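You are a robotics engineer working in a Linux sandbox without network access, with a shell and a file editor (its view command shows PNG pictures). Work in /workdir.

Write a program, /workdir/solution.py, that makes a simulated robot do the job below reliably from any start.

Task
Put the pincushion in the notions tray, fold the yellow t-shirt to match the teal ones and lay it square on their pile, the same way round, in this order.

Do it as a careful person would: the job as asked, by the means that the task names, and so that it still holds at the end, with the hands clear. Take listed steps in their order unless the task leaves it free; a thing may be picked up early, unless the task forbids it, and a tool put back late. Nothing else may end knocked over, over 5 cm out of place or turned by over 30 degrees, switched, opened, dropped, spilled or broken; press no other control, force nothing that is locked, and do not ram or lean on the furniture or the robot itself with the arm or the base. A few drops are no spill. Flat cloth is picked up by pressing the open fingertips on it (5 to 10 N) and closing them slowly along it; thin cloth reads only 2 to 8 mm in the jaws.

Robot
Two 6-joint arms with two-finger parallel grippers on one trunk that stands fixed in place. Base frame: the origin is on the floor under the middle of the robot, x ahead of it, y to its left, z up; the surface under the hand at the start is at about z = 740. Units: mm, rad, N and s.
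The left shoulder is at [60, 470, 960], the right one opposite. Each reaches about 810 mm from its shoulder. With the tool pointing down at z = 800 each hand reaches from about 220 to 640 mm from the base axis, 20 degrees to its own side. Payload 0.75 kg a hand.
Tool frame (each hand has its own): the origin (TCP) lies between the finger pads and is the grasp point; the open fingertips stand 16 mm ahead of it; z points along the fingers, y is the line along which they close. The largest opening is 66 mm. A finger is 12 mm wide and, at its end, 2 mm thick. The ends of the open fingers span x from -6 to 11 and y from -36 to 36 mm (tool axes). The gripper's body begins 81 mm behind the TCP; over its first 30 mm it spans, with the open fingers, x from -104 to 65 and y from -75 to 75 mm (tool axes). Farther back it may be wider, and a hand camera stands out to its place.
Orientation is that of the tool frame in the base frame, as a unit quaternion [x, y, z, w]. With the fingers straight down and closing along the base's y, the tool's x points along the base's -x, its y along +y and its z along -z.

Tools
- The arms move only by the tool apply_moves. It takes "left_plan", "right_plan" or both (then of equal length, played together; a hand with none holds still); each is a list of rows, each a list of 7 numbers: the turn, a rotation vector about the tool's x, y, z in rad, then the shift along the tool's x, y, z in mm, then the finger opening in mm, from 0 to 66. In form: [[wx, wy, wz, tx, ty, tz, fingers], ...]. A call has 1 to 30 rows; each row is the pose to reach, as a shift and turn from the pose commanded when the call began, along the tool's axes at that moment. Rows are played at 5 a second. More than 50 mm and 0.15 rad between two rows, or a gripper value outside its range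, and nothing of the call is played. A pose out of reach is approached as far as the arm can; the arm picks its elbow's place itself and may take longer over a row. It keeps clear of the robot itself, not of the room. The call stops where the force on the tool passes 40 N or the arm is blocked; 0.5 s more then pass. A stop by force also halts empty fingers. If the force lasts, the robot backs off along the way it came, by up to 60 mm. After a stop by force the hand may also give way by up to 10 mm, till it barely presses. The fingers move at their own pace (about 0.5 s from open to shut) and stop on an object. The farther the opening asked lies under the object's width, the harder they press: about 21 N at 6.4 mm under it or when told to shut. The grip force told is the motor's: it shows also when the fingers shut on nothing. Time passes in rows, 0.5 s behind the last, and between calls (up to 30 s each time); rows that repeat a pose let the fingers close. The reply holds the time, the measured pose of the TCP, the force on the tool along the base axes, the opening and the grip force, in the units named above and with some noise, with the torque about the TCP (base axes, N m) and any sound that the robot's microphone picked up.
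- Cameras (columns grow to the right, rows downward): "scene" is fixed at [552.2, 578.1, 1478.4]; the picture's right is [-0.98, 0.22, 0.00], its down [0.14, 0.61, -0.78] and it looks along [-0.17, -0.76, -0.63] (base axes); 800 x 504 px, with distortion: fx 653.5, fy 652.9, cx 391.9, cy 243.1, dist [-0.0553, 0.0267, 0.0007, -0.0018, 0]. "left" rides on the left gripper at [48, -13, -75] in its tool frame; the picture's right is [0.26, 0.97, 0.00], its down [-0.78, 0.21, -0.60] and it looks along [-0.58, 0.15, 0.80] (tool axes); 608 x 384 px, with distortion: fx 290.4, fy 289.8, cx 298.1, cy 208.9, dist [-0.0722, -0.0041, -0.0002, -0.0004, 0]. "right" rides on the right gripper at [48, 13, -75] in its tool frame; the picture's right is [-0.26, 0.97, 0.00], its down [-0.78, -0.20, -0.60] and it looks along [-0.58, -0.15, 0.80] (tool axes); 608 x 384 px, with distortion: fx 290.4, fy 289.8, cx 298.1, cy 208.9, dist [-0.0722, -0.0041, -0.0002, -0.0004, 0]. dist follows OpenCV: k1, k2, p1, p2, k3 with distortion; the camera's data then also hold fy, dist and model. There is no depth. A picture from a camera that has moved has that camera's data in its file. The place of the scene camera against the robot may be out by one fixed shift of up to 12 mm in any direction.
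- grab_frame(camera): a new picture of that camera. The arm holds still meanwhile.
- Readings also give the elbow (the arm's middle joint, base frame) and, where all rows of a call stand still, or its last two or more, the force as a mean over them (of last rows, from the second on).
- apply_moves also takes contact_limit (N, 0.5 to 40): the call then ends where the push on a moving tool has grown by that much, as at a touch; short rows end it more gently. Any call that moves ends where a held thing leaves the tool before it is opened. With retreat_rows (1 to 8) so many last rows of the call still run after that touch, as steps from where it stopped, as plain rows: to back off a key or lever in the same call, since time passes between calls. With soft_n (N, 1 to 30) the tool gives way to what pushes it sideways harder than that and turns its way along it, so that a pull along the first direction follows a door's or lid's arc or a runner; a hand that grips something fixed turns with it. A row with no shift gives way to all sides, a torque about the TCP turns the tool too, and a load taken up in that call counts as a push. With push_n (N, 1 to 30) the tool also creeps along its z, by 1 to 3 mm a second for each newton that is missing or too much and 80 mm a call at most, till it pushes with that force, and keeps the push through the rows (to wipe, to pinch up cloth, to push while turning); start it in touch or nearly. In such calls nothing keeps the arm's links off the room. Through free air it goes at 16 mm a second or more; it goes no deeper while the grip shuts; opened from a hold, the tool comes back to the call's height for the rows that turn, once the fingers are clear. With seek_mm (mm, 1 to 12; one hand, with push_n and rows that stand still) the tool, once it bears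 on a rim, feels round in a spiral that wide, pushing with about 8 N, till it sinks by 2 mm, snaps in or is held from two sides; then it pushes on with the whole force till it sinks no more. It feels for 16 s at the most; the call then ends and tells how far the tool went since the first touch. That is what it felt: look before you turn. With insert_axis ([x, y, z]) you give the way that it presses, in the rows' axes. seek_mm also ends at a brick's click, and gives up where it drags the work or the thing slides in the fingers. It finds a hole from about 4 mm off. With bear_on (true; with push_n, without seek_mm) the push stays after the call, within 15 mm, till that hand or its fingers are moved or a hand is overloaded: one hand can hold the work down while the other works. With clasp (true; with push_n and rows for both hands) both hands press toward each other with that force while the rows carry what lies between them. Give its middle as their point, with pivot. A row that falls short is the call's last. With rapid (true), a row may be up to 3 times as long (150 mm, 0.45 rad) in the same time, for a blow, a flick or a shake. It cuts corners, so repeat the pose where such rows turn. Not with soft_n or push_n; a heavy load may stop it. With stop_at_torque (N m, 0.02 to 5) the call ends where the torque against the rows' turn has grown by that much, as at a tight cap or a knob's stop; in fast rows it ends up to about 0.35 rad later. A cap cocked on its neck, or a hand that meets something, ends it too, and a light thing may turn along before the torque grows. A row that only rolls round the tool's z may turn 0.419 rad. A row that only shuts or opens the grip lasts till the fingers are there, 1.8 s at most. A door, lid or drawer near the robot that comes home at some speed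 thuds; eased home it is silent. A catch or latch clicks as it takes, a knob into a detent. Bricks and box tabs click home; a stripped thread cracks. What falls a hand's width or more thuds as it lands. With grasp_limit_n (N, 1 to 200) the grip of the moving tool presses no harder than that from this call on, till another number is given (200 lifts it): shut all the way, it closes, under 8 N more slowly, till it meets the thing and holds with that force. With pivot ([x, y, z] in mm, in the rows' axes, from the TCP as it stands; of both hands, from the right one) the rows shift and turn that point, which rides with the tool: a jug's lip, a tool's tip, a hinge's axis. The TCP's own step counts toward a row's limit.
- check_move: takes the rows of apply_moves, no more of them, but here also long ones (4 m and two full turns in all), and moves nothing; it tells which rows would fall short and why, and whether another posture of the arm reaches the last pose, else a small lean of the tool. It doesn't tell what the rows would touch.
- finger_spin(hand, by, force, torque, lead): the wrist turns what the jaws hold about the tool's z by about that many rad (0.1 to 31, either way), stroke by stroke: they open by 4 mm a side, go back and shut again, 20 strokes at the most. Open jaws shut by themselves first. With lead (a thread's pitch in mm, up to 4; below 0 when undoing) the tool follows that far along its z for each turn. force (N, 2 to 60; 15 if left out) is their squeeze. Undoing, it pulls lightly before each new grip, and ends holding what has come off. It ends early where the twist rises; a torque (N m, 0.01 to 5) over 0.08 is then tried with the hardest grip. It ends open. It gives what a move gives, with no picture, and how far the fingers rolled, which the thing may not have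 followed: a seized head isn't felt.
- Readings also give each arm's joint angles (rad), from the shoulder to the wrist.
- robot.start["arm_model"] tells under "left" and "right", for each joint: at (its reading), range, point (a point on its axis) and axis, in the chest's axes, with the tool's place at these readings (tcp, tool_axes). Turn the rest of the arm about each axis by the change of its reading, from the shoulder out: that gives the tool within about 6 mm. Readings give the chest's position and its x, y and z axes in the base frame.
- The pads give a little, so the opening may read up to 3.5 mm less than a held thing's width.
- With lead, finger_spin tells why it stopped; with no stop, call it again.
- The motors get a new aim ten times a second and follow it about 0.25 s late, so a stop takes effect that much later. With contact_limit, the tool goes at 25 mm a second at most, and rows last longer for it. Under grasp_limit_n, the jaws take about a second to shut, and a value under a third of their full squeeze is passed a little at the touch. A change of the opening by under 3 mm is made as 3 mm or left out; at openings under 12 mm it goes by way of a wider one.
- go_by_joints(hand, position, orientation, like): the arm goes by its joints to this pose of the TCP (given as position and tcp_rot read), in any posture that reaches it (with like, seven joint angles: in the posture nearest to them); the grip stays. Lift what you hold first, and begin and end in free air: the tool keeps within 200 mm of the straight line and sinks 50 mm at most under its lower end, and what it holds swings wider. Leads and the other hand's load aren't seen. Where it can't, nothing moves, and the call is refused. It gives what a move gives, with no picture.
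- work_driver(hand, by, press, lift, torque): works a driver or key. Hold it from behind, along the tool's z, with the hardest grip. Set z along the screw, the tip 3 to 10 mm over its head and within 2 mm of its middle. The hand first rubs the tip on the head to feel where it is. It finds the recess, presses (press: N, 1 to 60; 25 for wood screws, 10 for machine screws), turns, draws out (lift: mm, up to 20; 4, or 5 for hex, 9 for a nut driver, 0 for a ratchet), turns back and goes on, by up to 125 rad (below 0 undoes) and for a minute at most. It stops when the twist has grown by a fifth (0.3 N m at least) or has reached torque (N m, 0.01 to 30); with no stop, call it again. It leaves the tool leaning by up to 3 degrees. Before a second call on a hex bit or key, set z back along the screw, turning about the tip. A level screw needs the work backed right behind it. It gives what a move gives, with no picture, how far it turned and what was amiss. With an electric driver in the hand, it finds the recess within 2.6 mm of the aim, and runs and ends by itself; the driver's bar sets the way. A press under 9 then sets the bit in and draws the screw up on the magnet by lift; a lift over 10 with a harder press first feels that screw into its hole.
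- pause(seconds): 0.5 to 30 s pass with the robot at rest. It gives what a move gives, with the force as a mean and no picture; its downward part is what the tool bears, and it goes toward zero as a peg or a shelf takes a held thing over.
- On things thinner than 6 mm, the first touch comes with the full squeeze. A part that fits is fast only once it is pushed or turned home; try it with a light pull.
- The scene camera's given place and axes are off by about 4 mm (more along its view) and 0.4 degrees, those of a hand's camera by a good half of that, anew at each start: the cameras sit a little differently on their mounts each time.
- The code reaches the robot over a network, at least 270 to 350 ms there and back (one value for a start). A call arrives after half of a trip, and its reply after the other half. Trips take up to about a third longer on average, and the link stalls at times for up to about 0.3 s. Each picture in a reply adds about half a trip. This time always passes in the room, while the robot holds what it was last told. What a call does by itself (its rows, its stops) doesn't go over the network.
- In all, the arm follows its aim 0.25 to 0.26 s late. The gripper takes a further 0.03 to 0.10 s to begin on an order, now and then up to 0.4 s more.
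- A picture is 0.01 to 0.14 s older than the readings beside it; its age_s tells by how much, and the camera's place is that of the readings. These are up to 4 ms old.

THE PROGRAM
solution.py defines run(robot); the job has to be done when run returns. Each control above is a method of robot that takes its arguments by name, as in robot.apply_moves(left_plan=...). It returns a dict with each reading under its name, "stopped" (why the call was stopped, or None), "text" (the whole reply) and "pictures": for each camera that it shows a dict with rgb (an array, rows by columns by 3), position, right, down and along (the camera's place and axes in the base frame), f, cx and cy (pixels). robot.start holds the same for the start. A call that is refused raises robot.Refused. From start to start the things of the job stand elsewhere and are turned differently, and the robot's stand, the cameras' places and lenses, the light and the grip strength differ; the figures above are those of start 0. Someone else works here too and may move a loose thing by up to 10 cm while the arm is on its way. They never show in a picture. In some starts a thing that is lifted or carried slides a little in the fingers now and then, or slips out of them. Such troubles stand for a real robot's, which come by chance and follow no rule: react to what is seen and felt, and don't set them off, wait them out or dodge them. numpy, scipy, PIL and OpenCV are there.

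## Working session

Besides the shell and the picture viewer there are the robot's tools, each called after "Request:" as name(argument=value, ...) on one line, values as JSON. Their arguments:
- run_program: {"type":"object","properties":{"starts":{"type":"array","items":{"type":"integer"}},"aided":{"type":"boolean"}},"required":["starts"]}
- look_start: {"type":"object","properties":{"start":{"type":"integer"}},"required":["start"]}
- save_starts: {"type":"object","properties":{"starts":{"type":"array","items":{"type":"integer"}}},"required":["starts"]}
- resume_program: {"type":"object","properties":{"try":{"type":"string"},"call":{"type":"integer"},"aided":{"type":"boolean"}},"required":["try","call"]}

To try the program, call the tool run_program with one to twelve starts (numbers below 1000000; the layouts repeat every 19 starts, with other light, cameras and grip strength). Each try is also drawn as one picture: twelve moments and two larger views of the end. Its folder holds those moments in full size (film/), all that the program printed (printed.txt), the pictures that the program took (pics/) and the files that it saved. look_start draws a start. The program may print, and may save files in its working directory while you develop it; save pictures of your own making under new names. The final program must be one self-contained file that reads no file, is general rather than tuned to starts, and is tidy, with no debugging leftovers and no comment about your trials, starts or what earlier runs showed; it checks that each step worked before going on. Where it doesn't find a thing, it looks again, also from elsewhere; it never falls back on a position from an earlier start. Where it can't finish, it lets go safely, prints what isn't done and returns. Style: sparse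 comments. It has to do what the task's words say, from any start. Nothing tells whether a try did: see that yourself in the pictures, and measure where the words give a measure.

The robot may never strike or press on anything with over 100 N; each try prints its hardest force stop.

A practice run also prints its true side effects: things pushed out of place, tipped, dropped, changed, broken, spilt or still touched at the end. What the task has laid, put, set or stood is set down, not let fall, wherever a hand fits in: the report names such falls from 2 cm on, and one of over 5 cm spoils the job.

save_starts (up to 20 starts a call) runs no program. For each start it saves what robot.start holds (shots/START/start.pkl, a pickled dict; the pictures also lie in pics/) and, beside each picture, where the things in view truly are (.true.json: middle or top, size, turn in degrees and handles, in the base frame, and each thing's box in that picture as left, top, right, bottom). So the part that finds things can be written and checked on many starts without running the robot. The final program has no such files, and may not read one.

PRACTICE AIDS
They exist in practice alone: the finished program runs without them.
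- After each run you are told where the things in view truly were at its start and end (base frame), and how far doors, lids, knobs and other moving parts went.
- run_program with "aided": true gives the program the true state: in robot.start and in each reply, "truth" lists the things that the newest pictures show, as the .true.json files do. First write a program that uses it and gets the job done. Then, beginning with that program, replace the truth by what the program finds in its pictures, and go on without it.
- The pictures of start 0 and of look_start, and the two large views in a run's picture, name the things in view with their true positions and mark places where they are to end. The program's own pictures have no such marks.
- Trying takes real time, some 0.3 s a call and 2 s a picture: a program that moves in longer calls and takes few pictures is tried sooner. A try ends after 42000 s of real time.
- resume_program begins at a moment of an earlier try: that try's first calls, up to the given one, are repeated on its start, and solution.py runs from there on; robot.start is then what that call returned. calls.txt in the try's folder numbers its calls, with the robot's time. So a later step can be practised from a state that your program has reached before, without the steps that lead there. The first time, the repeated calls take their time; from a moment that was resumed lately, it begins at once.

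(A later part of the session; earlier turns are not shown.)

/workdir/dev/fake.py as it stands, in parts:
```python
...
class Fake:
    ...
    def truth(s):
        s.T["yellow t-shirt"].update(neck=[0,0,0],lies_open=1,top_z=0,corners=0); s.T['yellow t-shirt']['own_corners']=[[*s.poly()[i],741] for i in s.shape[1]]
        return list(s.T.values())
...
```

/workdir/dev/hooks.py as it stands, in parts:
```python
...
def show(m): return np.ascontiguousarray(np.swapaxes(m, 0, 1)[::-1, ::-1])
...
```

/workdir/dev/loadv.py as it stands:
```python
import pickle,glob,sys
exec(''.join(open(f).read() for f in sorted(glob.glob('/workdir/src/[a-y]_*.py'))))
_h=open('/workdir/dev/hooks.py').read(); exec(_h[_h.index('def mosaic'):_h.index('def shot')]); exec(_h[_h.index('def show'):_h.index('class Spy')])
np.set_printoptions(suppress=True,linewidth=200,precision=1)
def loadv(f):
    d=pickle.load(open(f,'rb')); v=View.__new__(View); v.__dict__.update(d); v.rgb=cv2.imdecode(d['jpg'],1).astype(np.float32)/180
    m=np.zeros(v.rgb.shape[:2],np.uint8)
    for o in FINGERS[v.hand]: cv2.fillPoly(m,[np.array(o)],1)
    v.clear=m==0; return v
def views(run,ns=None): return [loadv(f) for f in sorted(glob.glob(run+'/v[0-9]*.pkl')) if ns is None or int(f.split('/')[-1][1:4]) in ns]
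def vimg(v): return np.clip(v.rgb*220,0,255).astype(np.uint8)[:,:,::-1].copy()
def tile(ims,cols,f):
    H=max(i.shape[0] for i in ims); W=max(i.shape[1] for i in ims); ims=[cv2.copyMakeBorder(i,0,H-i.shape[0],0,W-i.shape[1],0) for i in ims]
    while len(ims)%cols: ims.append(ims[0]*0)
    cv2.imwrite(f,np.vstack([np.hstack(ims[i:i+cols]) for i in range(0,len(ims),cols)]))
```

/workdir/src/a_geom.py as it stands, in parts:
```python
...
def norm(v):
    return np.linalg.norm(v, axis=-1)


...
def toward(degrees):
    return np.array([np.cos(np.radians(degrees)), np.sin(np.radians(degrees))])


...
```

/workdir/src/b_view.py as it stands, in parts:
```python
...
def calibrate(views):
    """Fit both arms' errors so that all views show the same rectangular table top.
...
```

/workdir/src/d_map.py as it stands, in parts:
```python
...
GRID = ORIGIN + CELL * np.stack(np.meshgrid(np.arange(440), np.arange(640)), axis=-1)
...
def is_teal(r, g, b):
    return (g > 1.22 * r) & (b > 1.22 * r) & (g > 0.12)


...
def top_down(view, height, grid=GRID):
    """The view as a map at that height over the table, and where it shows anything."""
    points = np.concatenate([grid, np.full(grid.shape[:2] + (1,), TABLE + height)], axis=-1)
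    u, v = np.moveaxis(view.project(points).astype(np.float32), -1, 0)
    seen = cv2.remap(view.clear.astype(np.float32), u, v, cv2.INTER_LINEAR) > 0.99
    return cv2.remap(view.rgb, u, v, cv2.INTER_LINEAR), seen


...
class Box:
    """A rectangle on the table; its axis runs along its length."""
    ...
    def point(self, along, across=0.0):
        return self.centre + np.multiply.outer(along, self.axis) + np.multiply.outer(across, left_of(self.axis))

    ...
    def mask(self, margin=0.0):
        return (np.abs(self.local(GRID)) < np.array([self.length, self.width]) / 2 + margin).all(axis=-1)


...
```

View /workdir/tmp/a.png

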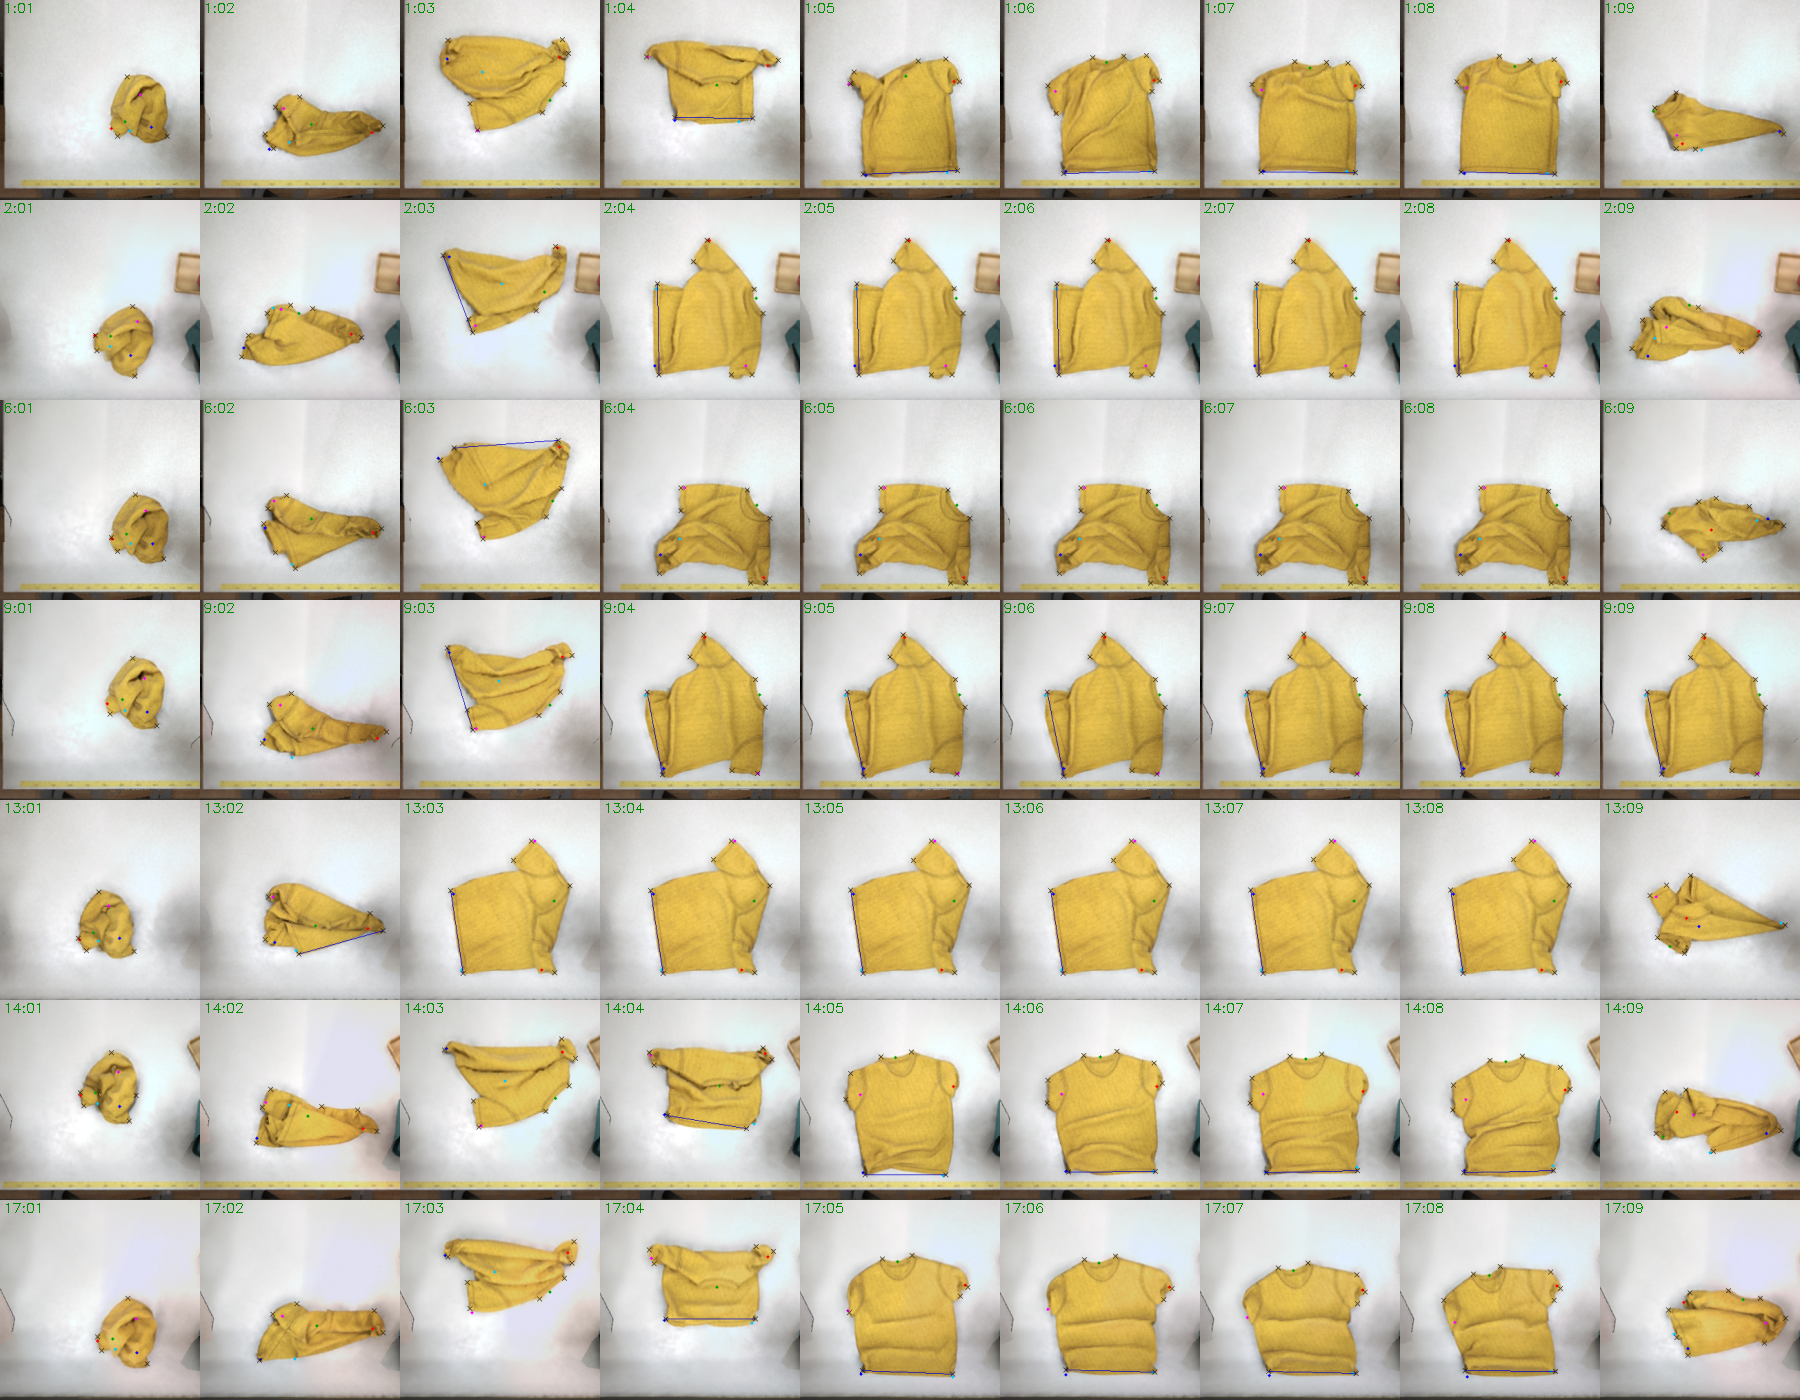

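```bash
cd /workdir && cat > tmp/t2.py <<'E'
exec(open('/workdir/dev/loadv.py').read())
fs=['runs/018_start14/m05_see.png','runs/018_start14/m07_see.png','runs/018_start17/m06_see.png','runs/018_start1/m07_see.png','runs/018_start4/m06_see.png','runs/018_start0/m04_see.png']
tile([cv2.resize(cv2.imread(f)[40:290,50:300],None,fx=2.2,fy=2.2,interpolation=cv2.INTER_CUBIC) for f in fs],3,'tmp/a.png')
E
python3 tmp/t2.py; awk '/SHOT 6 /,/SHOT 7 /' runs/018_start14/log.txt | cut -c1-260;  awk '/SHOT 3 /,/SHOT 4 /' runs/018_start0/log.txt | cut -c1-260; ls runs/018_start14/film
```

```text
SHOT 6 see c100 v35 {'own_corners': [[253.0, 128.0, 741.0], [252.0, -125.0, 742.0], [498.0, -137.0, 741.0], [476.0, 140.0, 752.0]], 'neck': [583.0, 28.0, 742.0], 'lies_open': 0.81, 'top_z': 781.0, 'corners': [[520.0, 180.0, 746.0], [251.0, 130.0, 761.0], [247.
  area 95660.0 hems [(0.054, 'hem0@9', 'hem1@7'), (0.006, 'B@57', 'hem0@9')] flat (array([587.6,  26.5]), 5.4, 0.0055)
FACE True 0.0055
> shake_out c100
PINCH {'left': ([259.0, 114.0], 'hem0@15'), 'right': ([258.0, -122.0], 'hem1@6')}
  c101 t=236.2 w=1036 | l [259, 114, 762, -15, 0, 0, 30] err [-0.2 -0.1 -1.2] F [1 0 2] op 29.6 | r [258, -122, 762, 15, 0, 0, 30] err [-0.5 -1.4 -0.7] F [2 2 3] op 30.0 
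  c102 t=240.1 w=1066 | l [258, 118, 732, -15, 0, 0, 0] err [-1.7 -3.1  6. ] F [-2  1  2] op 2.8 | r [256, -125, 732, 15, -1, -2, 0] err [ 2.9 11.8 11. ] F [3 7 8] op 3.2 
  held True
  c104 t=249.3 w=1138 | l [262, 130, 753, -20, 0, 0, 0] err [-2.5 -4.2  3.6] F [-3  4  2] op 3.2 | r [262, -130, 753, 20, 0, 0, 0] err [-0.2  4.4  1.8] F [-2 -3  2] op 3.2 
  c105 t=251.6 w=1155 | l [262, 130, 803, -20, 0, 0, 34] err [-3.2 -3.1 -0.1] F [-1  2 -3] op 34.0 | r [262, -130, 803, 20, 0, 0, 34] err [-1.7  1.1  0.1] F [-1 -1 -4] op 34.0 
< shake_out [array([259.5, 126.3]), array([ 261.8, -126.1])]
  c106 t=254.3 w=1157 | l [329, 178, 1137, -3, -18, -11, 66] err [ 2.   1.7 -3.1] F [-6  5 -5] op 65.6 | r [345, -142, 1150, -19, -19, 21, 66] err [ 0.5 -1.6 -1. ] F [-8 -5 -7] op 66.0 
SHOT 7 see c108 v37 {'own_corners': [[250.0, 127.0, 741.0], [263.0, -135.0, 742.0], [485.0, -154.0, 741.0], [477.0, 135.0, 751.0]], 'neck': [578.0, 12.0, 742.0], 'lies_open': 0.81, 'top_z': 777.0, 'corners': [[548.0, -148.0, 755.0], [523.0, 168.0, 749.0], [241
SHOT 3 see c66 v26 {'own_corners': [[413.0, 157.0, 744.0], [432.0, -101.0, 745.0], [596.0, -189.0, 749.0], [577.0, 212.0, 752.0]], 'neck': [542.0, 33.0, 754.0], 'lies_open': 0.59, 'top_z': 779.0, 'corners': [[625.0, -185.0, 748.0], [622.0, 211.0, 742.0], [410.
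  area 69740.0 hems [(0.049, 'hem0@1', 'hem1@21')] flat None
> shake_out c66
PINCH {'left': ([419.0, 150.0], 'hem0@10'), 'right': ([425.0, -81.0], 'hem1@21')}
  c67 t=139.2 w=547 | l [419, 150, 762, -15, 0, 0, 30] err [-0.7  1.2 -1. ] F [1 0 2] op 30.6 | r [425, -81, 762, 15, 0, 0, 30] err [-0.5 -1.1 -0.3] F [2 1 3] op 30.6 
  c68 t=143.4 w=606 | l [416, 152, 732, -15, 0, 0, 0] err [  3.9 -10.6  13.8] F [-4  2 10] op 3.2 | r [422, -84, 732, 15, 0, 0, 0] err [3.9 2.4 8.4] F [-6 -8  8] op 4.0 
  held True
  c70 t=152.0 w=712 | l [262, 130, 753, -20, 0, 0, 0] err [-0.6 -6.5  2.1] F [-3  2  2] op 2.9 | r [262, -130, 753, 20, 0, 0, 0] err [-0.3  5.6  2.1] F [-2 -2  2] op 3.6 
  c71 t=154.0 w=726 | l [262, 130, 803, -20, 0, 0, 34] err [-2.5 -2.1 -0.1] F [ 0  0 -4] op 33.8 | r [262, -130, 803, 20, 0, 0, 34] err [-2.2  1.6  0. ] F [-1 -1 -3] op 33.5 
< shake_out [array([261.4, 124. ]), array([ 261.7, -124.9])]
  c72 t=156.7 w=728 | l [329, 178, 1137, -3, -18, -11, 66] err [ 0.1  1.5 -1.3] F [-8  5 -5] op 65.9 | r [345, -142, 1150, -19, -19, 21, 66] err [ 1.1 -1.3  0.1] F [-8 -4 -6] op 65.5 
SHOT 4 see c74 v28 {'own_corners': [[247.0, 125.0, 743.0], [261.0, -126.0, 741.0], [510.0, -148.0, 741.0], [496.0, 168.0, 741.0]], 'neck': [606.0, -7.0, 743.0], 'lies_open': 0.86, 'top_z': 778.0, 'corners': [[572.0, -162.0, 761.0], [552.0, 155.0, 751.0], [242.
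00_0s.png
01_21s.png
02_44s.png
03_63s.png
04_85s.png
05_105s.png
06_132s.png
07_158s.png
08_190s.png
09_226s.png
10_288s.png
11_324s.png
```

View /workdir/tmp/a.png

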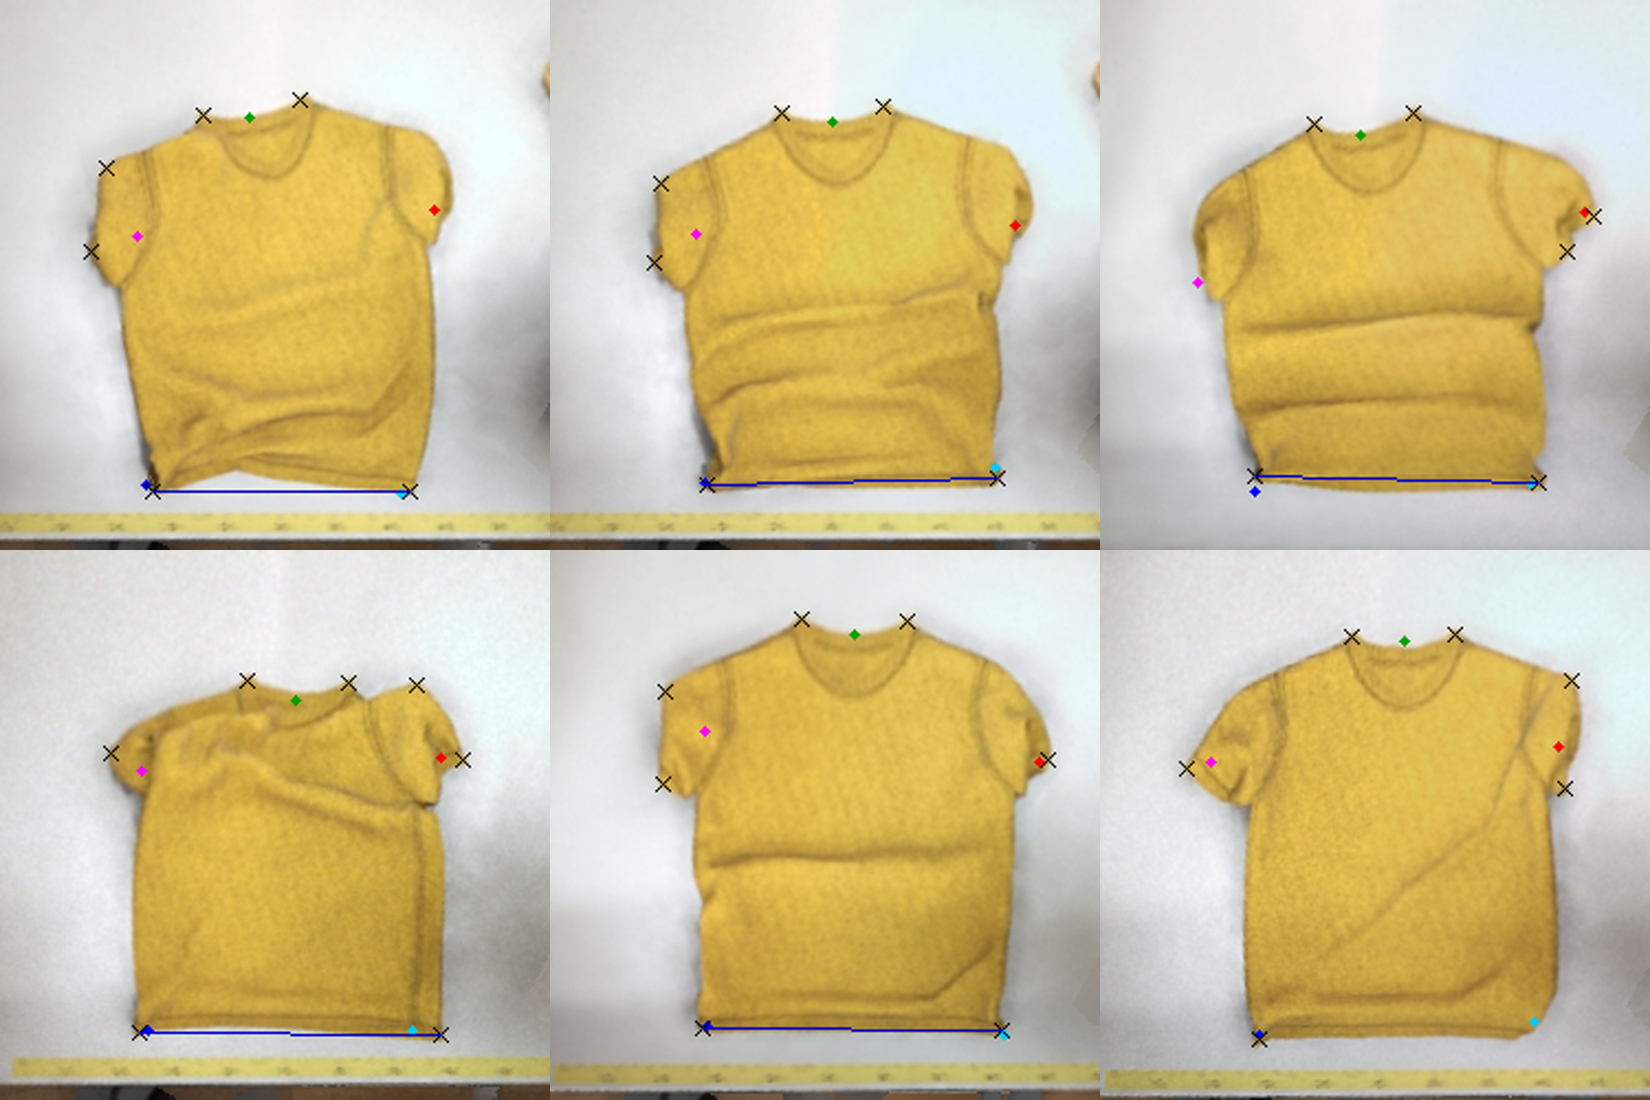

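View /workdir/runs/018_start17/film.png

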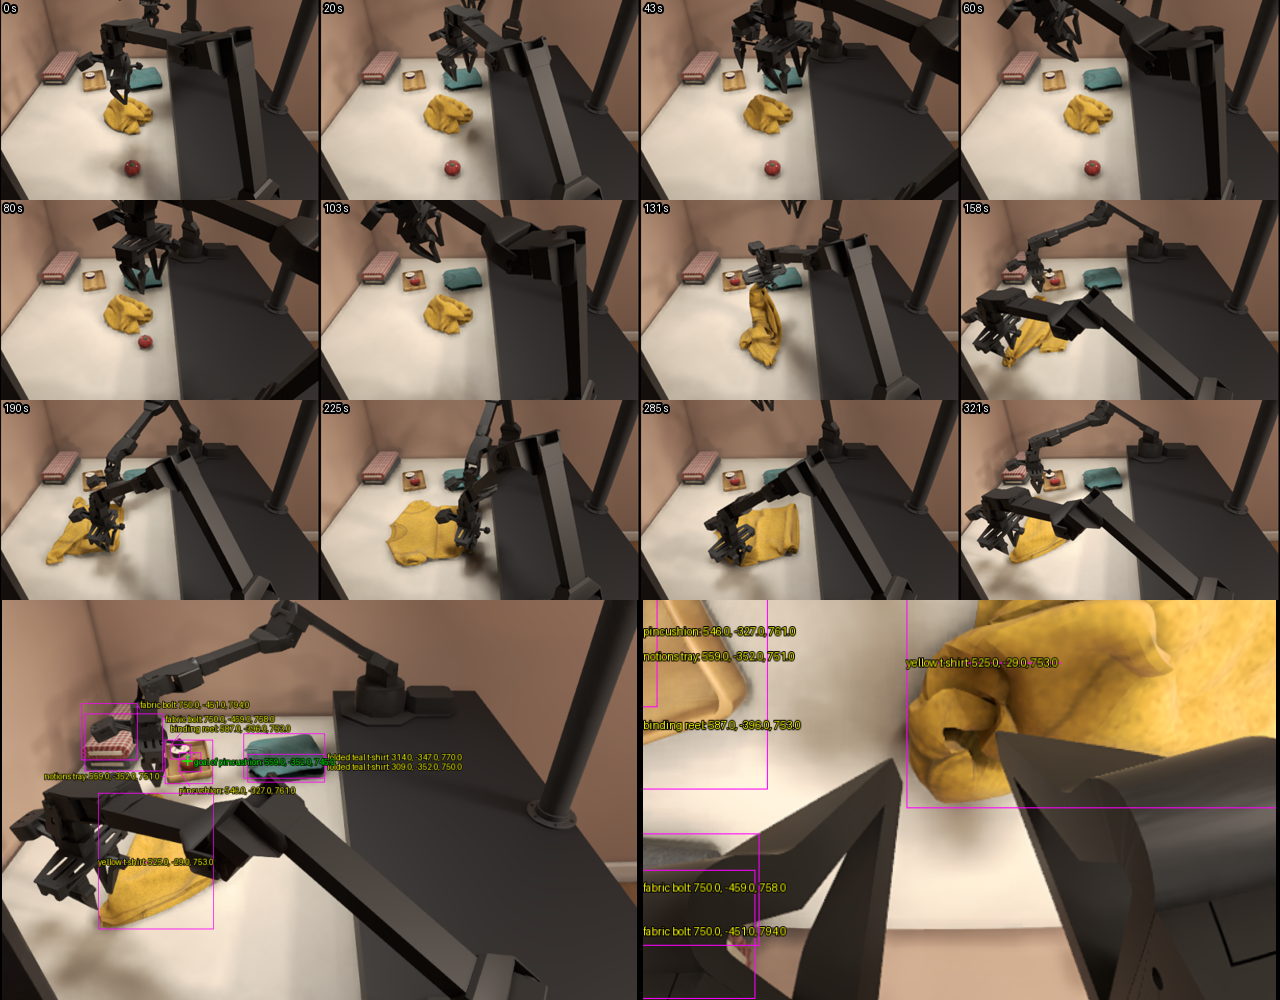

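```bash
cd /workdir && cat > tmp/t2.py <<'E'
exec(open('/workdir/dev/loadv.py').read())
ims=[]
for n in (0,4,8,12):
    V=views(f'runs/018_start{n}')[-6:]
    f=sorted(glob.glob(f'runs/018_start{n}/m*.png'))
    ims+=[cv2.resize(cv2.imread(f[-2])[110:260,110:260],(384,384),interpolation=cv2.INTER_CUBIC), vimg(V[-2])[:,100:520], vimg(V[-1])[:,100:520]]
    s=cv2.imread(glob.glob(f'runs/018_start{n}/s*end.png')[0]); t=cv2.cvtColor(s,cv2.COLOR_BGR2HSV); m=(t[...,0]>15)&(t[...,0]<28)&(t[...,1]>150)&(t[...,2]>100); m=cv2.erode(m.astype(np.uint8),np.ones((7,7)))>0
    y,x=[int(np.median(a)) for a in np.nonzero(m)] if m.any() else (200,400); ims.append(cv2.resize(s[max(y-70,0):y+70,max(x-77,0):x+77],(420,384),interpolation=cv2.INTER_CUBIC))
tile(ims,4,'tmp/a.png')
E
python3 tmp/t2.py; grep -h -E "NOTE (strip|packet)|^HEM|^pile" runs/018_start{0,4,8,12}/log.txt | cut -c1-230
```

```text
HEM [(50, 80), (140, 125), (20, 122), (-70, 50), (-110, 20)]
NOTE strip [607.1 -11. ] -1.3 [140.2 142.2 142.2 146.2 148.  148.2 150.2 150.2 150.2 150.2 148.2 148.2 144.2 142.2] [-368.7  -75.6    7.8   77. ]
NOTE packet [393.5  -4.3] 1.4 [152.1 150.1 148.1 148.3 148.3 150.3 152.3 156.2 156.3 158.3 158.1 158.3] [-97.9 -83.8 103.3  80.9]
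pile {'centre': array([ 384.4, -475.1]), 'axis': array([ 1. , -0.1]), 'length': 198.9016876220703, 'width': 179.1199188232422} {'name': 'folded teal t-shirt', 'centre': [393.0, -470.0, 770.0], 'size': [180.0, 199.0, 20.0], 'yaw': 
HEM [(50, 80), (145, 138), (20, 135), (-70, 50), (-110, 20)]
NOTE strip [616.7   6.6] 3.4 [154.3 152.  148.3 146.  142.1 138.1 134.1 132.4 132.4 130.4 130.2 132.3 130.4 130.4] [-365.3  -82.6   14.8   74.9]
NOTE packet [412.8  -8.6] -2.6 [148.7 152.3 154.2 154.8 160.3 168.7 170.5 166.3 162.9 154.8 156.8 156.8] [-103.6  -82.4  103.6   88.3]
pile {'centre': array([ 395.4, -424.6]), 'axis': array([1. , 0.1]), 'length': 199.87747192382812, 'width': 178.7998046875} {'name': 'folded teal t-shirt', 'centre': [398.0, -420.0, 770.0], 'size': [180.0, 199.0, 20.0], 'yaw': -82.
HEM [(50, 80), (150, 150), (20, 147), (-70, 50), (-110, 20)]
NOTE strip [629.3  -1.6] 1.2 [142.8 140.8 140.8 140.8 142.8 144.5 146.3 148.3 146.8 146.8 146.8 150.  150.8 158.3] [-362.6  -81.5   15.9   82.2]
NOTE packet [426.3  -7.8] -1.5 [154.2 154.1 154.2 155.9 160.  162.1 174.  180.2 188.2 192.2 194.  188. ] [-103.   -99.3  102.5   95.4]
pile {'centre': array([ 417.6, -401.7]), 'axis': array([ 1., -0.]), 'length': 199.0624542236328, 'width': 178.60287475585938} {'name': 'folded teal t-shirt', 'centre': [425.0, -396.0, 770.0], 'size': [180.0, 199.0, 20.0], 'yaw': -
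HEM [(50, 80), (140, 125), (20, 122), (-70, 50), (-110, 20)]
NOTE strip [602.2  50.3] 2.2 [145.1 150.6 154.8 156.9 160.8 163.4 167.2 167.4 169.4 170.1 173.  175.4 177.2 173.4] [-366.3  -88.    14.3   89. ]
NOTE packet [395.9  44.2] 1.4 [174.1 178.3 176.4 176.3 180.1 182.2 188.1 192.1 192.5 190.5 188.5 188.5] [-97.4 -97.9 101.   97.5]
pile {'centre': array([ 334.6, -372.8]), 'axis': array([ 1., -0.]), 'length': 196.9945831298828, 'width': 176.59075927734375} {'name': 'folded teal t-shirt', 'centre': [343.0, -369.0, 770.0], 'size': [180.0, 199.0, 20.0], 'yaw': -
```

View /workdir/tmp/a.png

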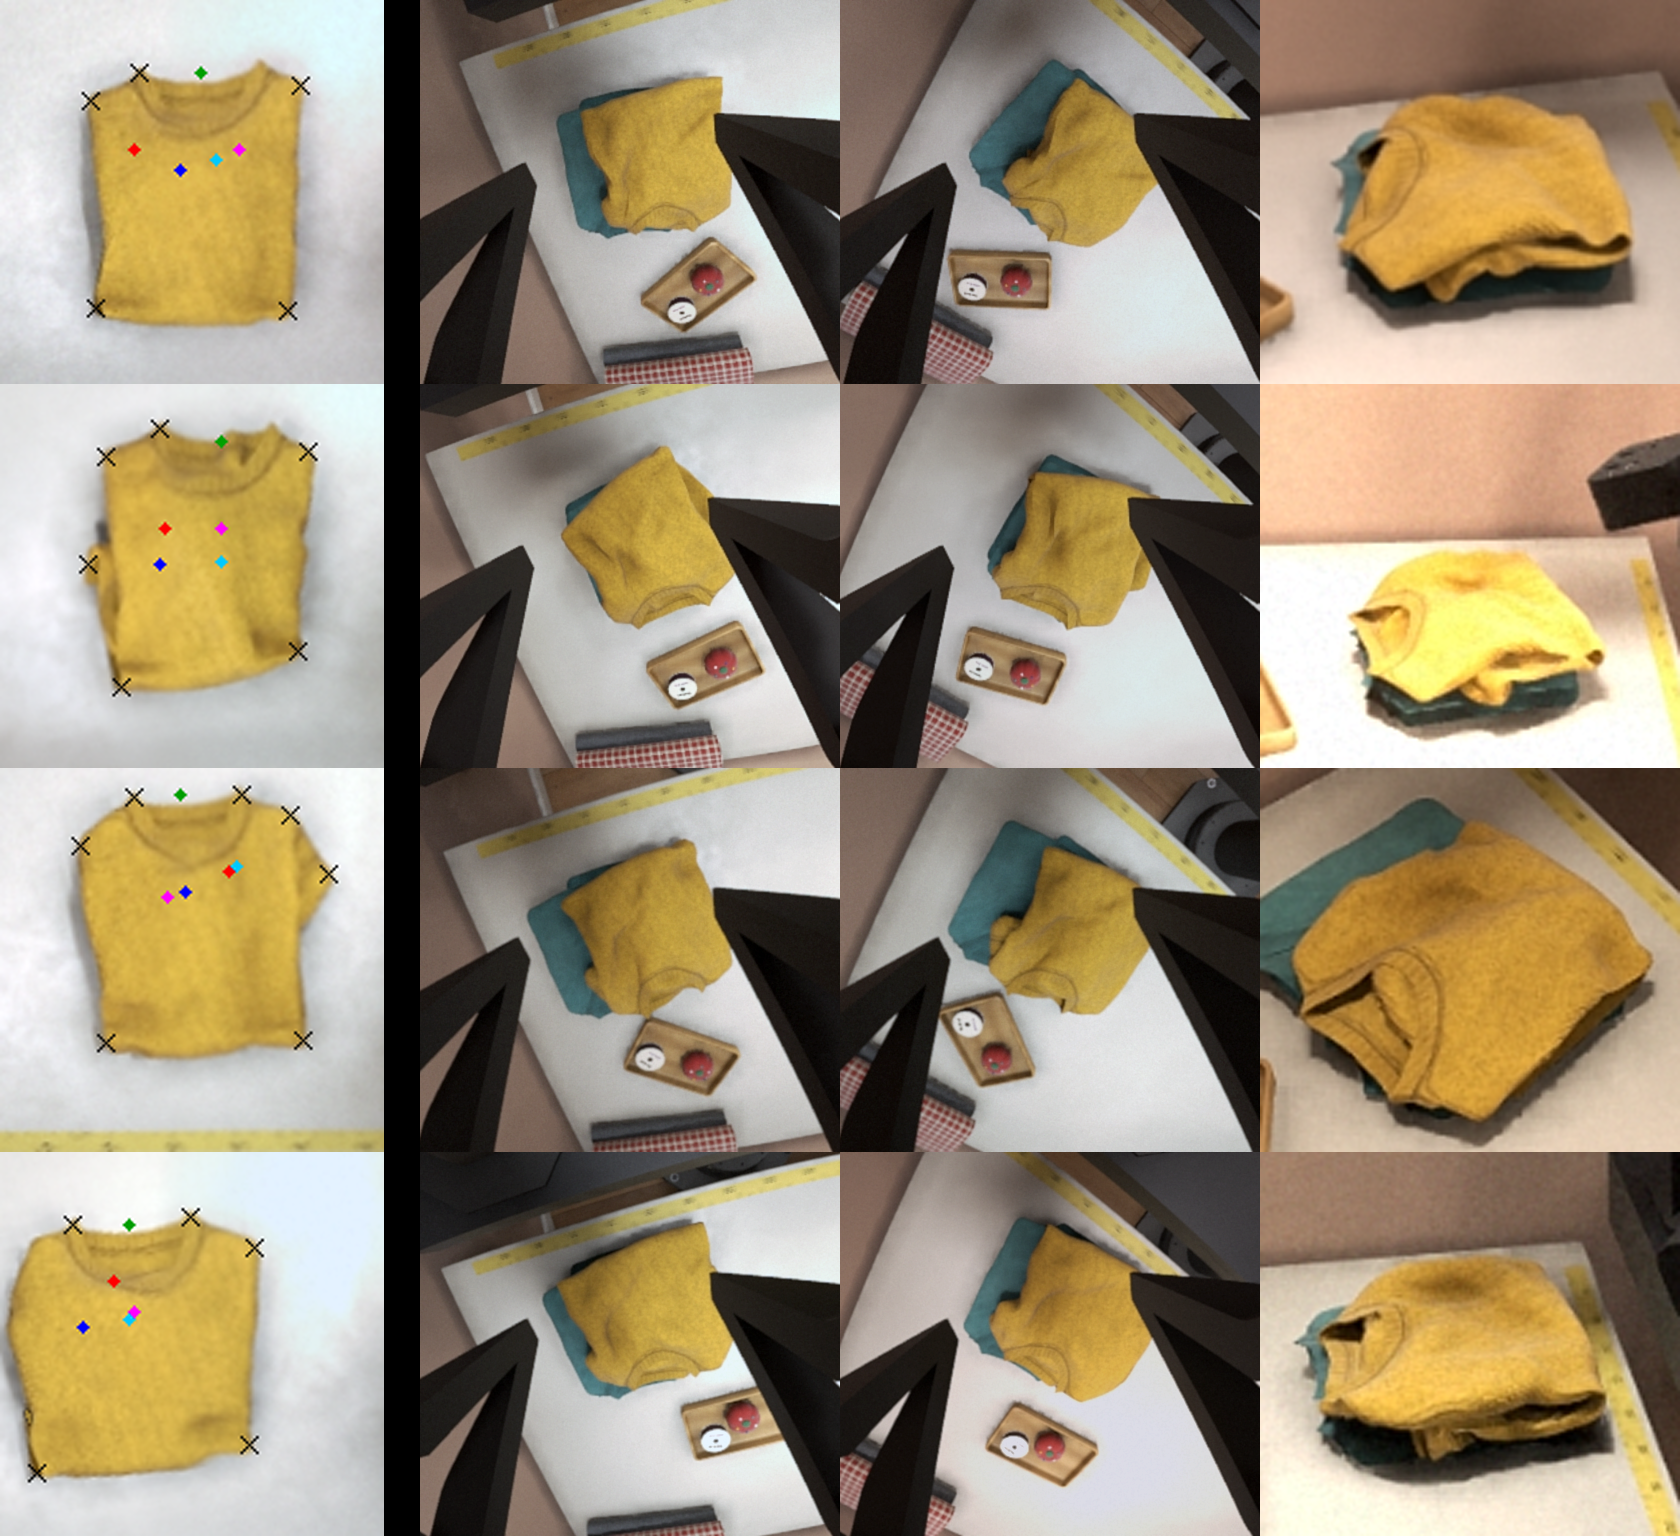

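```bash
cd /workdir && cat > tmp/t2.py <<'E'
exec(open('/workdir/dev/loadv.py').read())
for n in (0,4,8,12):
    V=views(f'runs/018_start{n}')[-6:]
    print(V[0].truth['yellow t-shirt']); print(V[-1].truth['yellow t-shirt']); print(V[-1].truth['teal_top']); print()
E
python3 tmp/t2.py; sed -n '/> slide/,$p' runs/018_start8/log.txt | cut -c1-200 | head; cat runs/018_start11/log.txt | tail -12 | cut -c1-200
```

```text
{'name': 'yellow t-shirt', 'centre': [389.0, -3.0, 759.0], 'corners': [[488.0, -90.0, 749.0], [476.0, 81.0, 747.0], [308.0, 75.0, 752.0], [308.0, -81.0, 764.0]], 'top_z': 783.0, 'own_corners': [[416.0, 8.0, 741.0], [424.0, -19.0, 741.0], [433.0, 44.0, 761.0], [433.0, -38.0, 770.0]], 'lies_open': 0.27, 'neck': [491.0, -9.0, 742.0]}
{'name': 'yellow t-shirt', 'centre': [379.0, -455.0, 797.0], 'corners': [[443.0, -537.0, 804.0], [462.0, -376.0, 776.0], [299.0, -371.0, 790.0], [299.0, -535.0, 794.0]], 'top_z': 833.0, 'own_corners': [[424.0, -405.0, 766.0], [422.0, -473.0, 782.0], [427.0, -408.0, 796.0], [421.0, -490.0, 812.0]], 'lies_open': 0.24, 'neck': [468.0, -477.0, 784.0]}
{'name': 'folded teal t-shirt', 'centre': [391.0, -499.0, 770.0], 'size': [180.0, 199.0, 20.0], 'yaw': -95.0, 'tilt': 0, 'foot_top_z': [760.0, 781.0]}

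{'name': 'yellow t-shirt', 'centre': [401.0, -15.0, 760.0], 'corners': [[492.0, 68.0, 744.0], [307.0, 55.0, 751.0], [336.0, -87.0, 760.0], [493.0, -97.0, 741.0]], 'top_z': 794.0, 'own_corners': [[408.0, 24.0, 741.0], [410.0, -25.0, 741.0], [437.0, 21.0, 751.0], [437.0, -25.0, 773.0]], 'lies_open': 0.27, 'neck': [505.0, -25.0, 742.0]}
{'name': 'yellow t-shirt', 'centre': [381.0, -422.0, 799.0], 'corners': [[499.0, -457.0, 782.0], [443.0, -317.0, 786.0], [276.0, -372.0, 786.0], [337.0, -513.0, 807.0]], 'top_z': 837.0, 'own_corners': [[402.0, -349.0, 782.0], [406.0, -427.0, 782.0], [404.0, -373.0, 794.0], [423.0, -424.0, 808.0]], 'lies_open': 0.27, 'neck': [482.0, -406.0, 782.0]}
{'name': 'folded teal t-shirt', 'centre': [398.0, -420.0, 770.0], 'size': [180.0, 199.0, 20.0], 'yaw': -82.0, 'tilt': 0, 'foot_top_z': [760.0, 781.0]}

{'name': 'yellow t-shirt', 'centre': [421.0, -1.0, 758.0], 'corners': [[511.0, -84.0, 753.0], [498.0, 90.0, 748.0], [334.0, 66.0, 745.0], [335.0, -89.0, 748.0]], 'top_z': 789.0, 'own_corners': [[451.0, 5.0, 742.0], [473.0, -36.0, 742.0], [468.0, -30.0, 758.0], [447.0, 18.0, 759.0]], 'lies_open': 0.3, 'neck': [527.0, 7.0, 742.0]}
{'name': 'yellow t-shirt', 'centre': [412.0, -385.0, 792.0], 'corners': [[512.0, -457.0, 796.0], [485.0, -295.0, 778.0], [316.0, -327.0, 770.0], [347.0, -485.0, 786.0]], 'top_z': 827.0, 'own_corners': [[444.0, -361.0, 773.0], [469.0, -420.0, 782.0], [464.0, -414.0, 797.0], [438.0, -365.0, 795.0]], 'lies_open': 0.28, 'neck': [515.0, -375.0, 774.0]}
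{'name': 'folded teal t-shirt', 'centre': [431.0, -452.0, 770.0], 'size': [180.0, 199.0, 20.0], 'yaw': -86.0, 'tilt': 0, 'foot_top_z': [760.0, 781.0]}

{'name': 'yellow t-shirt', 'centre': [389.0, 45.0, 757.0], 'corners': [[486.0, -48.0, 749.0], [478.0, 126.0, 761.0], [303.0, 124.0, 759.0], [320.0, -50.0, 759.0]], 'top_z': 780.0, 'own_corners': [[412.0, 85.0, 741.0], [418.0, 49.0, 741.0], [449.0, 60.0, 752.0], [423.0, 44.0, 763.0]], 'lies_open': 0.3, 'neck': [492.0, 49.0, 742.0]}
{'name': 'yellow t-shirt', 'centre': [322.0, -361.0, 794.0], 'corners': [[398.0, -445.0, 792.0], [412.0, -288.0, 797.0], [236.0, -281.0, 779.0], [255.0, -460.0, 804.0]], 'top_z': 829.0, 'own_corners': [[361.0, -279.0, 753.0], [388.0, -363.0, 782.0], [376.0, -345.0, 792.0], [350.0, -363.0, 799.0]], 'lies_open': 0.28, 'neck': [422.0, -358.0, 782.0]}
{'name': 'folded teal t-shirt', 'centre': [346.0, -404.0, 770.0], 'size': [180.0, 199.0, 20.0], 'yaw': -83.0, 'tilt': 0, 'foot_top_z': [760.0, 781.0]}

> slide_onto_pile c108
PINCH {'right': ([421.0, -64.0], 'A@58')}
  c109 t=248.1 w=1191 | r [421, -64, 762, -2, 0, 0, 60] err [-3.9 -0.2 -3. ] F [-3 -4  1] op 59.8 
  c110 t=252.3 w=1260 | r [418, -67, 732, -2, 0, 0, 0] err [-0.3  9.6  9.6] F [-5 -4  8] op 8.8 
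  held True
  c111 t=258.6 w=1406 | r [413, -437, 801, -1, 0, 0, 0] err [-1.1  1.1 -0.8] F [2 1 2] op 8.8 
  c112 t=261.2 w=1458 | r [412, -470, 860, -1, 0, 0, 66] err [0.7 0.4 0.5] F [ 0  0 -4] op 66.0 
< slide_onto_pile True
  c113 t=263.2 w=1463 | r [328, -402, 1040, 0, -12, 0, 66] err [0.4 1.1 1. ] F [ 0 -1 -3] op 66.0 
  c115 t=266.4 w=1466 | r [360, -471, 1040, 50, -8, -9, 66] err [ 0.9  0.7 -0.2] F [-5  0 -4] op 66.0 
  c27 t=46.1 w=43 | r [260, -260, 1100, 30, 0, 0, 66] err [1.6 1.  0.5] F [4 2 2] op 66.1 
  c28 t=49.3 w=45 | l [329, 178, 1137, -3, -18, -11, 66] err [ 0.  -0.2 -0.5] F [-8  6 -7] op 66.1 | r [345, -142, 1150, -19, -19, 21, 66] err [-1.4 -0.1 -0. ] F [-9 -7 -8] op 66.1 
< survey [<<run_path>.View object at 0x7fc026d05400>, <<run_path>.View object at 0x7fc0399ec550>, <<run_path>.View object at 0x7fc0273c5f90>, <<run_path>.View object at 0x7fc026bdc050>, <<run_path>.Vi
Traceback (most recent call last):
  File "solution.py", line 1211, in run
    try: experiment(job, layout(robot))
         ~~~~~~~~~~^^^^^^^^^^^^^^^^^^^^
  File "solution.py", line 1224, in experiment
    log("sides", job.sides, "cushion", job.cushion, T["pincushion"]["centre"], "tray", job.tray.centre, T["notions tray"].get("top"), "pile", vars(job.pile), T["teal_top"])
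                                                                                                                                              ~~~~^^^^^^^^^^
TypeError: vars() argument must have __dict__ attribute
```

```bash
cd /workdir && cat > tmp/t2.py <<'E'
exec(open('/workdir/dev/loadv.py').read())
V=views('runs/018_start11'); e,s,q=calibrate(V); print(s,q)
ims=[]
for v in V:
    rgb,seen=top_down(v,18); m=is_teal(*np.moveaxis(cv2.GaussianBlur(rgb,(0,0),.6),-1,0)); im=np.clip(rgb*220,0,255).astype(np.uint8)[:,:,::-1].copy(); im[~seen]//=4; im[m&seen&((np.indices(m.shape).sum(0)%4)==0)]=(255,0,255)
    ims.append(show(im[180:380,20:200])); 
    p=rgb[Box((299,-260),np.array([1.,0]),120,120).mask()&seen]
    if len(p): print(v.hand,len(p),np.median(p,axis=0)*100)
tile(ims,7,'tmp/a.png')
E
python3 tmp/t2.py
```

```text
[ 171.3  835.2 -632.1  364.1] 1768.418804955692
left 1570 [46.2 65.6 67.8]
left 129 [38.5 57.2 59.1]
right 1609 [52.3 69.  72.1]
right 1408 [51.3 64.1 61.3]
right 2598 [46.2 58.1 57.5]
right 2255 [51.1 68.1 68.5]
left 3523 [30.8 43.2 44. ]
right 1278 [37.2 47.8 48.1]
```

View /workdir/tmp/a.png

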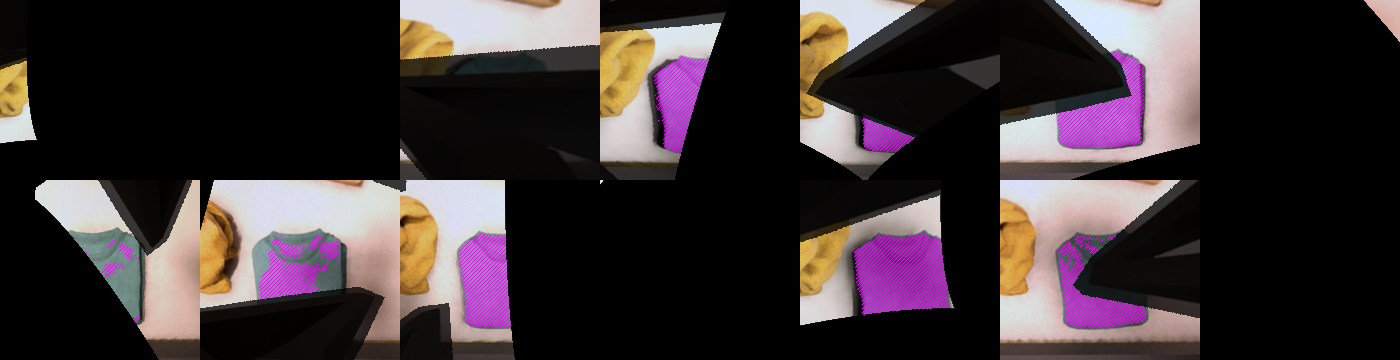

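```bash
cd /workdir && cat > tmp/t2.py <<'E'
exec(open('/workdir/dev/loadv.py').read())
import os
R={k:[] for k in('teal','table','yellow','red','wood')}
for run in sorted(glob.glob('runs/018_*')+glob.glob('runs/006_*')):
    V=views(run,range(1,18))
    if len(V)<13: continue
    e,s,q=calibrate(V[:13]); T=V[12].truth; top=((GRID>[s[0]+45,s[2]+20])&(GRID<[640,s[3]-20])).all(-1)
    t=T['teal_top']; P=Box(t['centre'][:2],toward(t['yaw']+90),199,180); y=np.array(T['yellow t-shirt']['centre'][:2]); c=np.array(T['pincushion']['centre'][:2]); tr=T['notions tray']; Tr=Box(tr['top'][:2],toward(tr['yaw']),170,110)
    M=dict(teal=(P.mask(-22),40),yellow=(norm(GRID-y)<45,45),red=((norm(GRID-c)<17)&(norm(GRID-c)>9),24),wood=(Box(Tr.point(-30),Tr.axis,70,70).mask(),6),table=(top&~P.mask(70)&~Tr.mask(40)&(norm(GRID-y)>190)&(norm(GRID-c)>70),0))
    for v in V[:13]:
        for k,(m,h) in M.items():
            rgb,seen=top_down(v,h); p=cv2.GaussianBlur(rgb,(0,0),.6)[m&seen]; p=p[p.max(1)>(.28 if k in('table','wood') else .2)]
            if len(p)>(60 if k=='red' else 300): r,g,b=p.T; R[k].append([np.percentile(a,[4,50,96]) for a in(g/r,b/g,b/r,r)])
np.set_printoptions(precision=2)
for k,a in R.items():
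    a=np.array(a); print(k,len(a))
    for j,n in enumerate(('g/r','b/g','b/r','r')): print('  ',n,'lo',np.percentile(a[:,j,0],[0,2,10]),'med',np.percentile(a[:,j,1],[0,2,50,98,100]),'hi',np.percentile(a[:,j,2],[90,98,100]))
E
python3 tmp/t2.py
```

```text
teal 149
   g/r lo [1.04 1.17 1.26] med [1.22 1.27 1.49 1.57 1.58] hi [1.61 1.63 1.64]
   b/g lo [0.94 0.96 1.  ] med [0.95 0.97 1.04 1.06 1.07] hi [1.07 1.08 1.08]
   b/r lo [1.05 1.13 1.27] med [1.16 1.29 1.55 1.65 1.66] hi [1.68 1.71 1.73]
   r lo [0.18 0.19 0.21] med [0.24 0.25 0.36 0.51 0.52] hi [0.51 0.57 0.78]
table 286
   g/r lo [0.74 0.82 0.92] med [0.8  0.89 1.   1.01 1.01] hi [1.04 1.06 1.08]
   b/g lo [0.84 0.93 0.95] med [0.91 0.96 1.   1.01 1.03] hi [1.04 1.07 1.1 ]
   b/r lo [0.62 0.79 0.88] med [0.72 0.87 0.99 1.01 1.04] hi [1.07 1.09 1.12]
   r lo [0.43 0.48 0.59] med [0.71 0.79 0.95 1.   1.05] hi [1.08 1.09 1.1 ]
yellow 131
   g/r lo [0.58 0.58 0.62] med [0.71 0.75 0.82 0.84 0.88] hi [0.87 0.88 0.92]
   b/g lo [0.04 0.07 0.17] med [0.4  0.4  0.43 0.49 0.53] hi [0.59 0.61 0.62]
   b/r lo [0.02 0.04 0.1 ] med [0.29 0.31 0.35 0.4  0.46] hi [0.5  0.52 0.54]
   r lo [0.23 0.24 0.28] med [0.64 0.69 0.88 0.99 1.  ] hi [1.03 1.05 1.06]
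red 127
   g/r lo [0.32 0.33 0.35] med [0.36 0.38 0.46 0.55 0.56] hi [1.37 1.49 1.51]
   b/g lo [0.59 0.64 0.7 ] med [0.9  0.91 0.97 1.   1.  ] hi [1.15 1.18 1.25]
   b/r lo [0.28 0.29 0.32] med [0.34 0.34 0.44 0.54 0.57] hi [1.06 1.13 1.18]
   r lo [0.18 0.22 0.33] med [0.37 0.39 0.63 0.74 0.79] hi [0.8  0.84 0.88]
wood 108
   g/r lo [0.7  0.73 0.77] med [0.76 0.78 0.83 0.87 0.89] hi [0.89 0.92 0.99]
   b/g lo [0.61 0.62 0.63] med [0.66 0.66 0.7  0.8  0.81] hi [0.81 0.84 0.85]
   b/r lo [0.45 0.47 0.49] med [0.53 0.53 0.58 0.69 0.71] hi [0.71 0.75 0.77]
   r lo [0.66 0.71 0.76] med [0.8  0.81 0.87 1.   1.  ] hi [1.   1.04 1.1 ]
```

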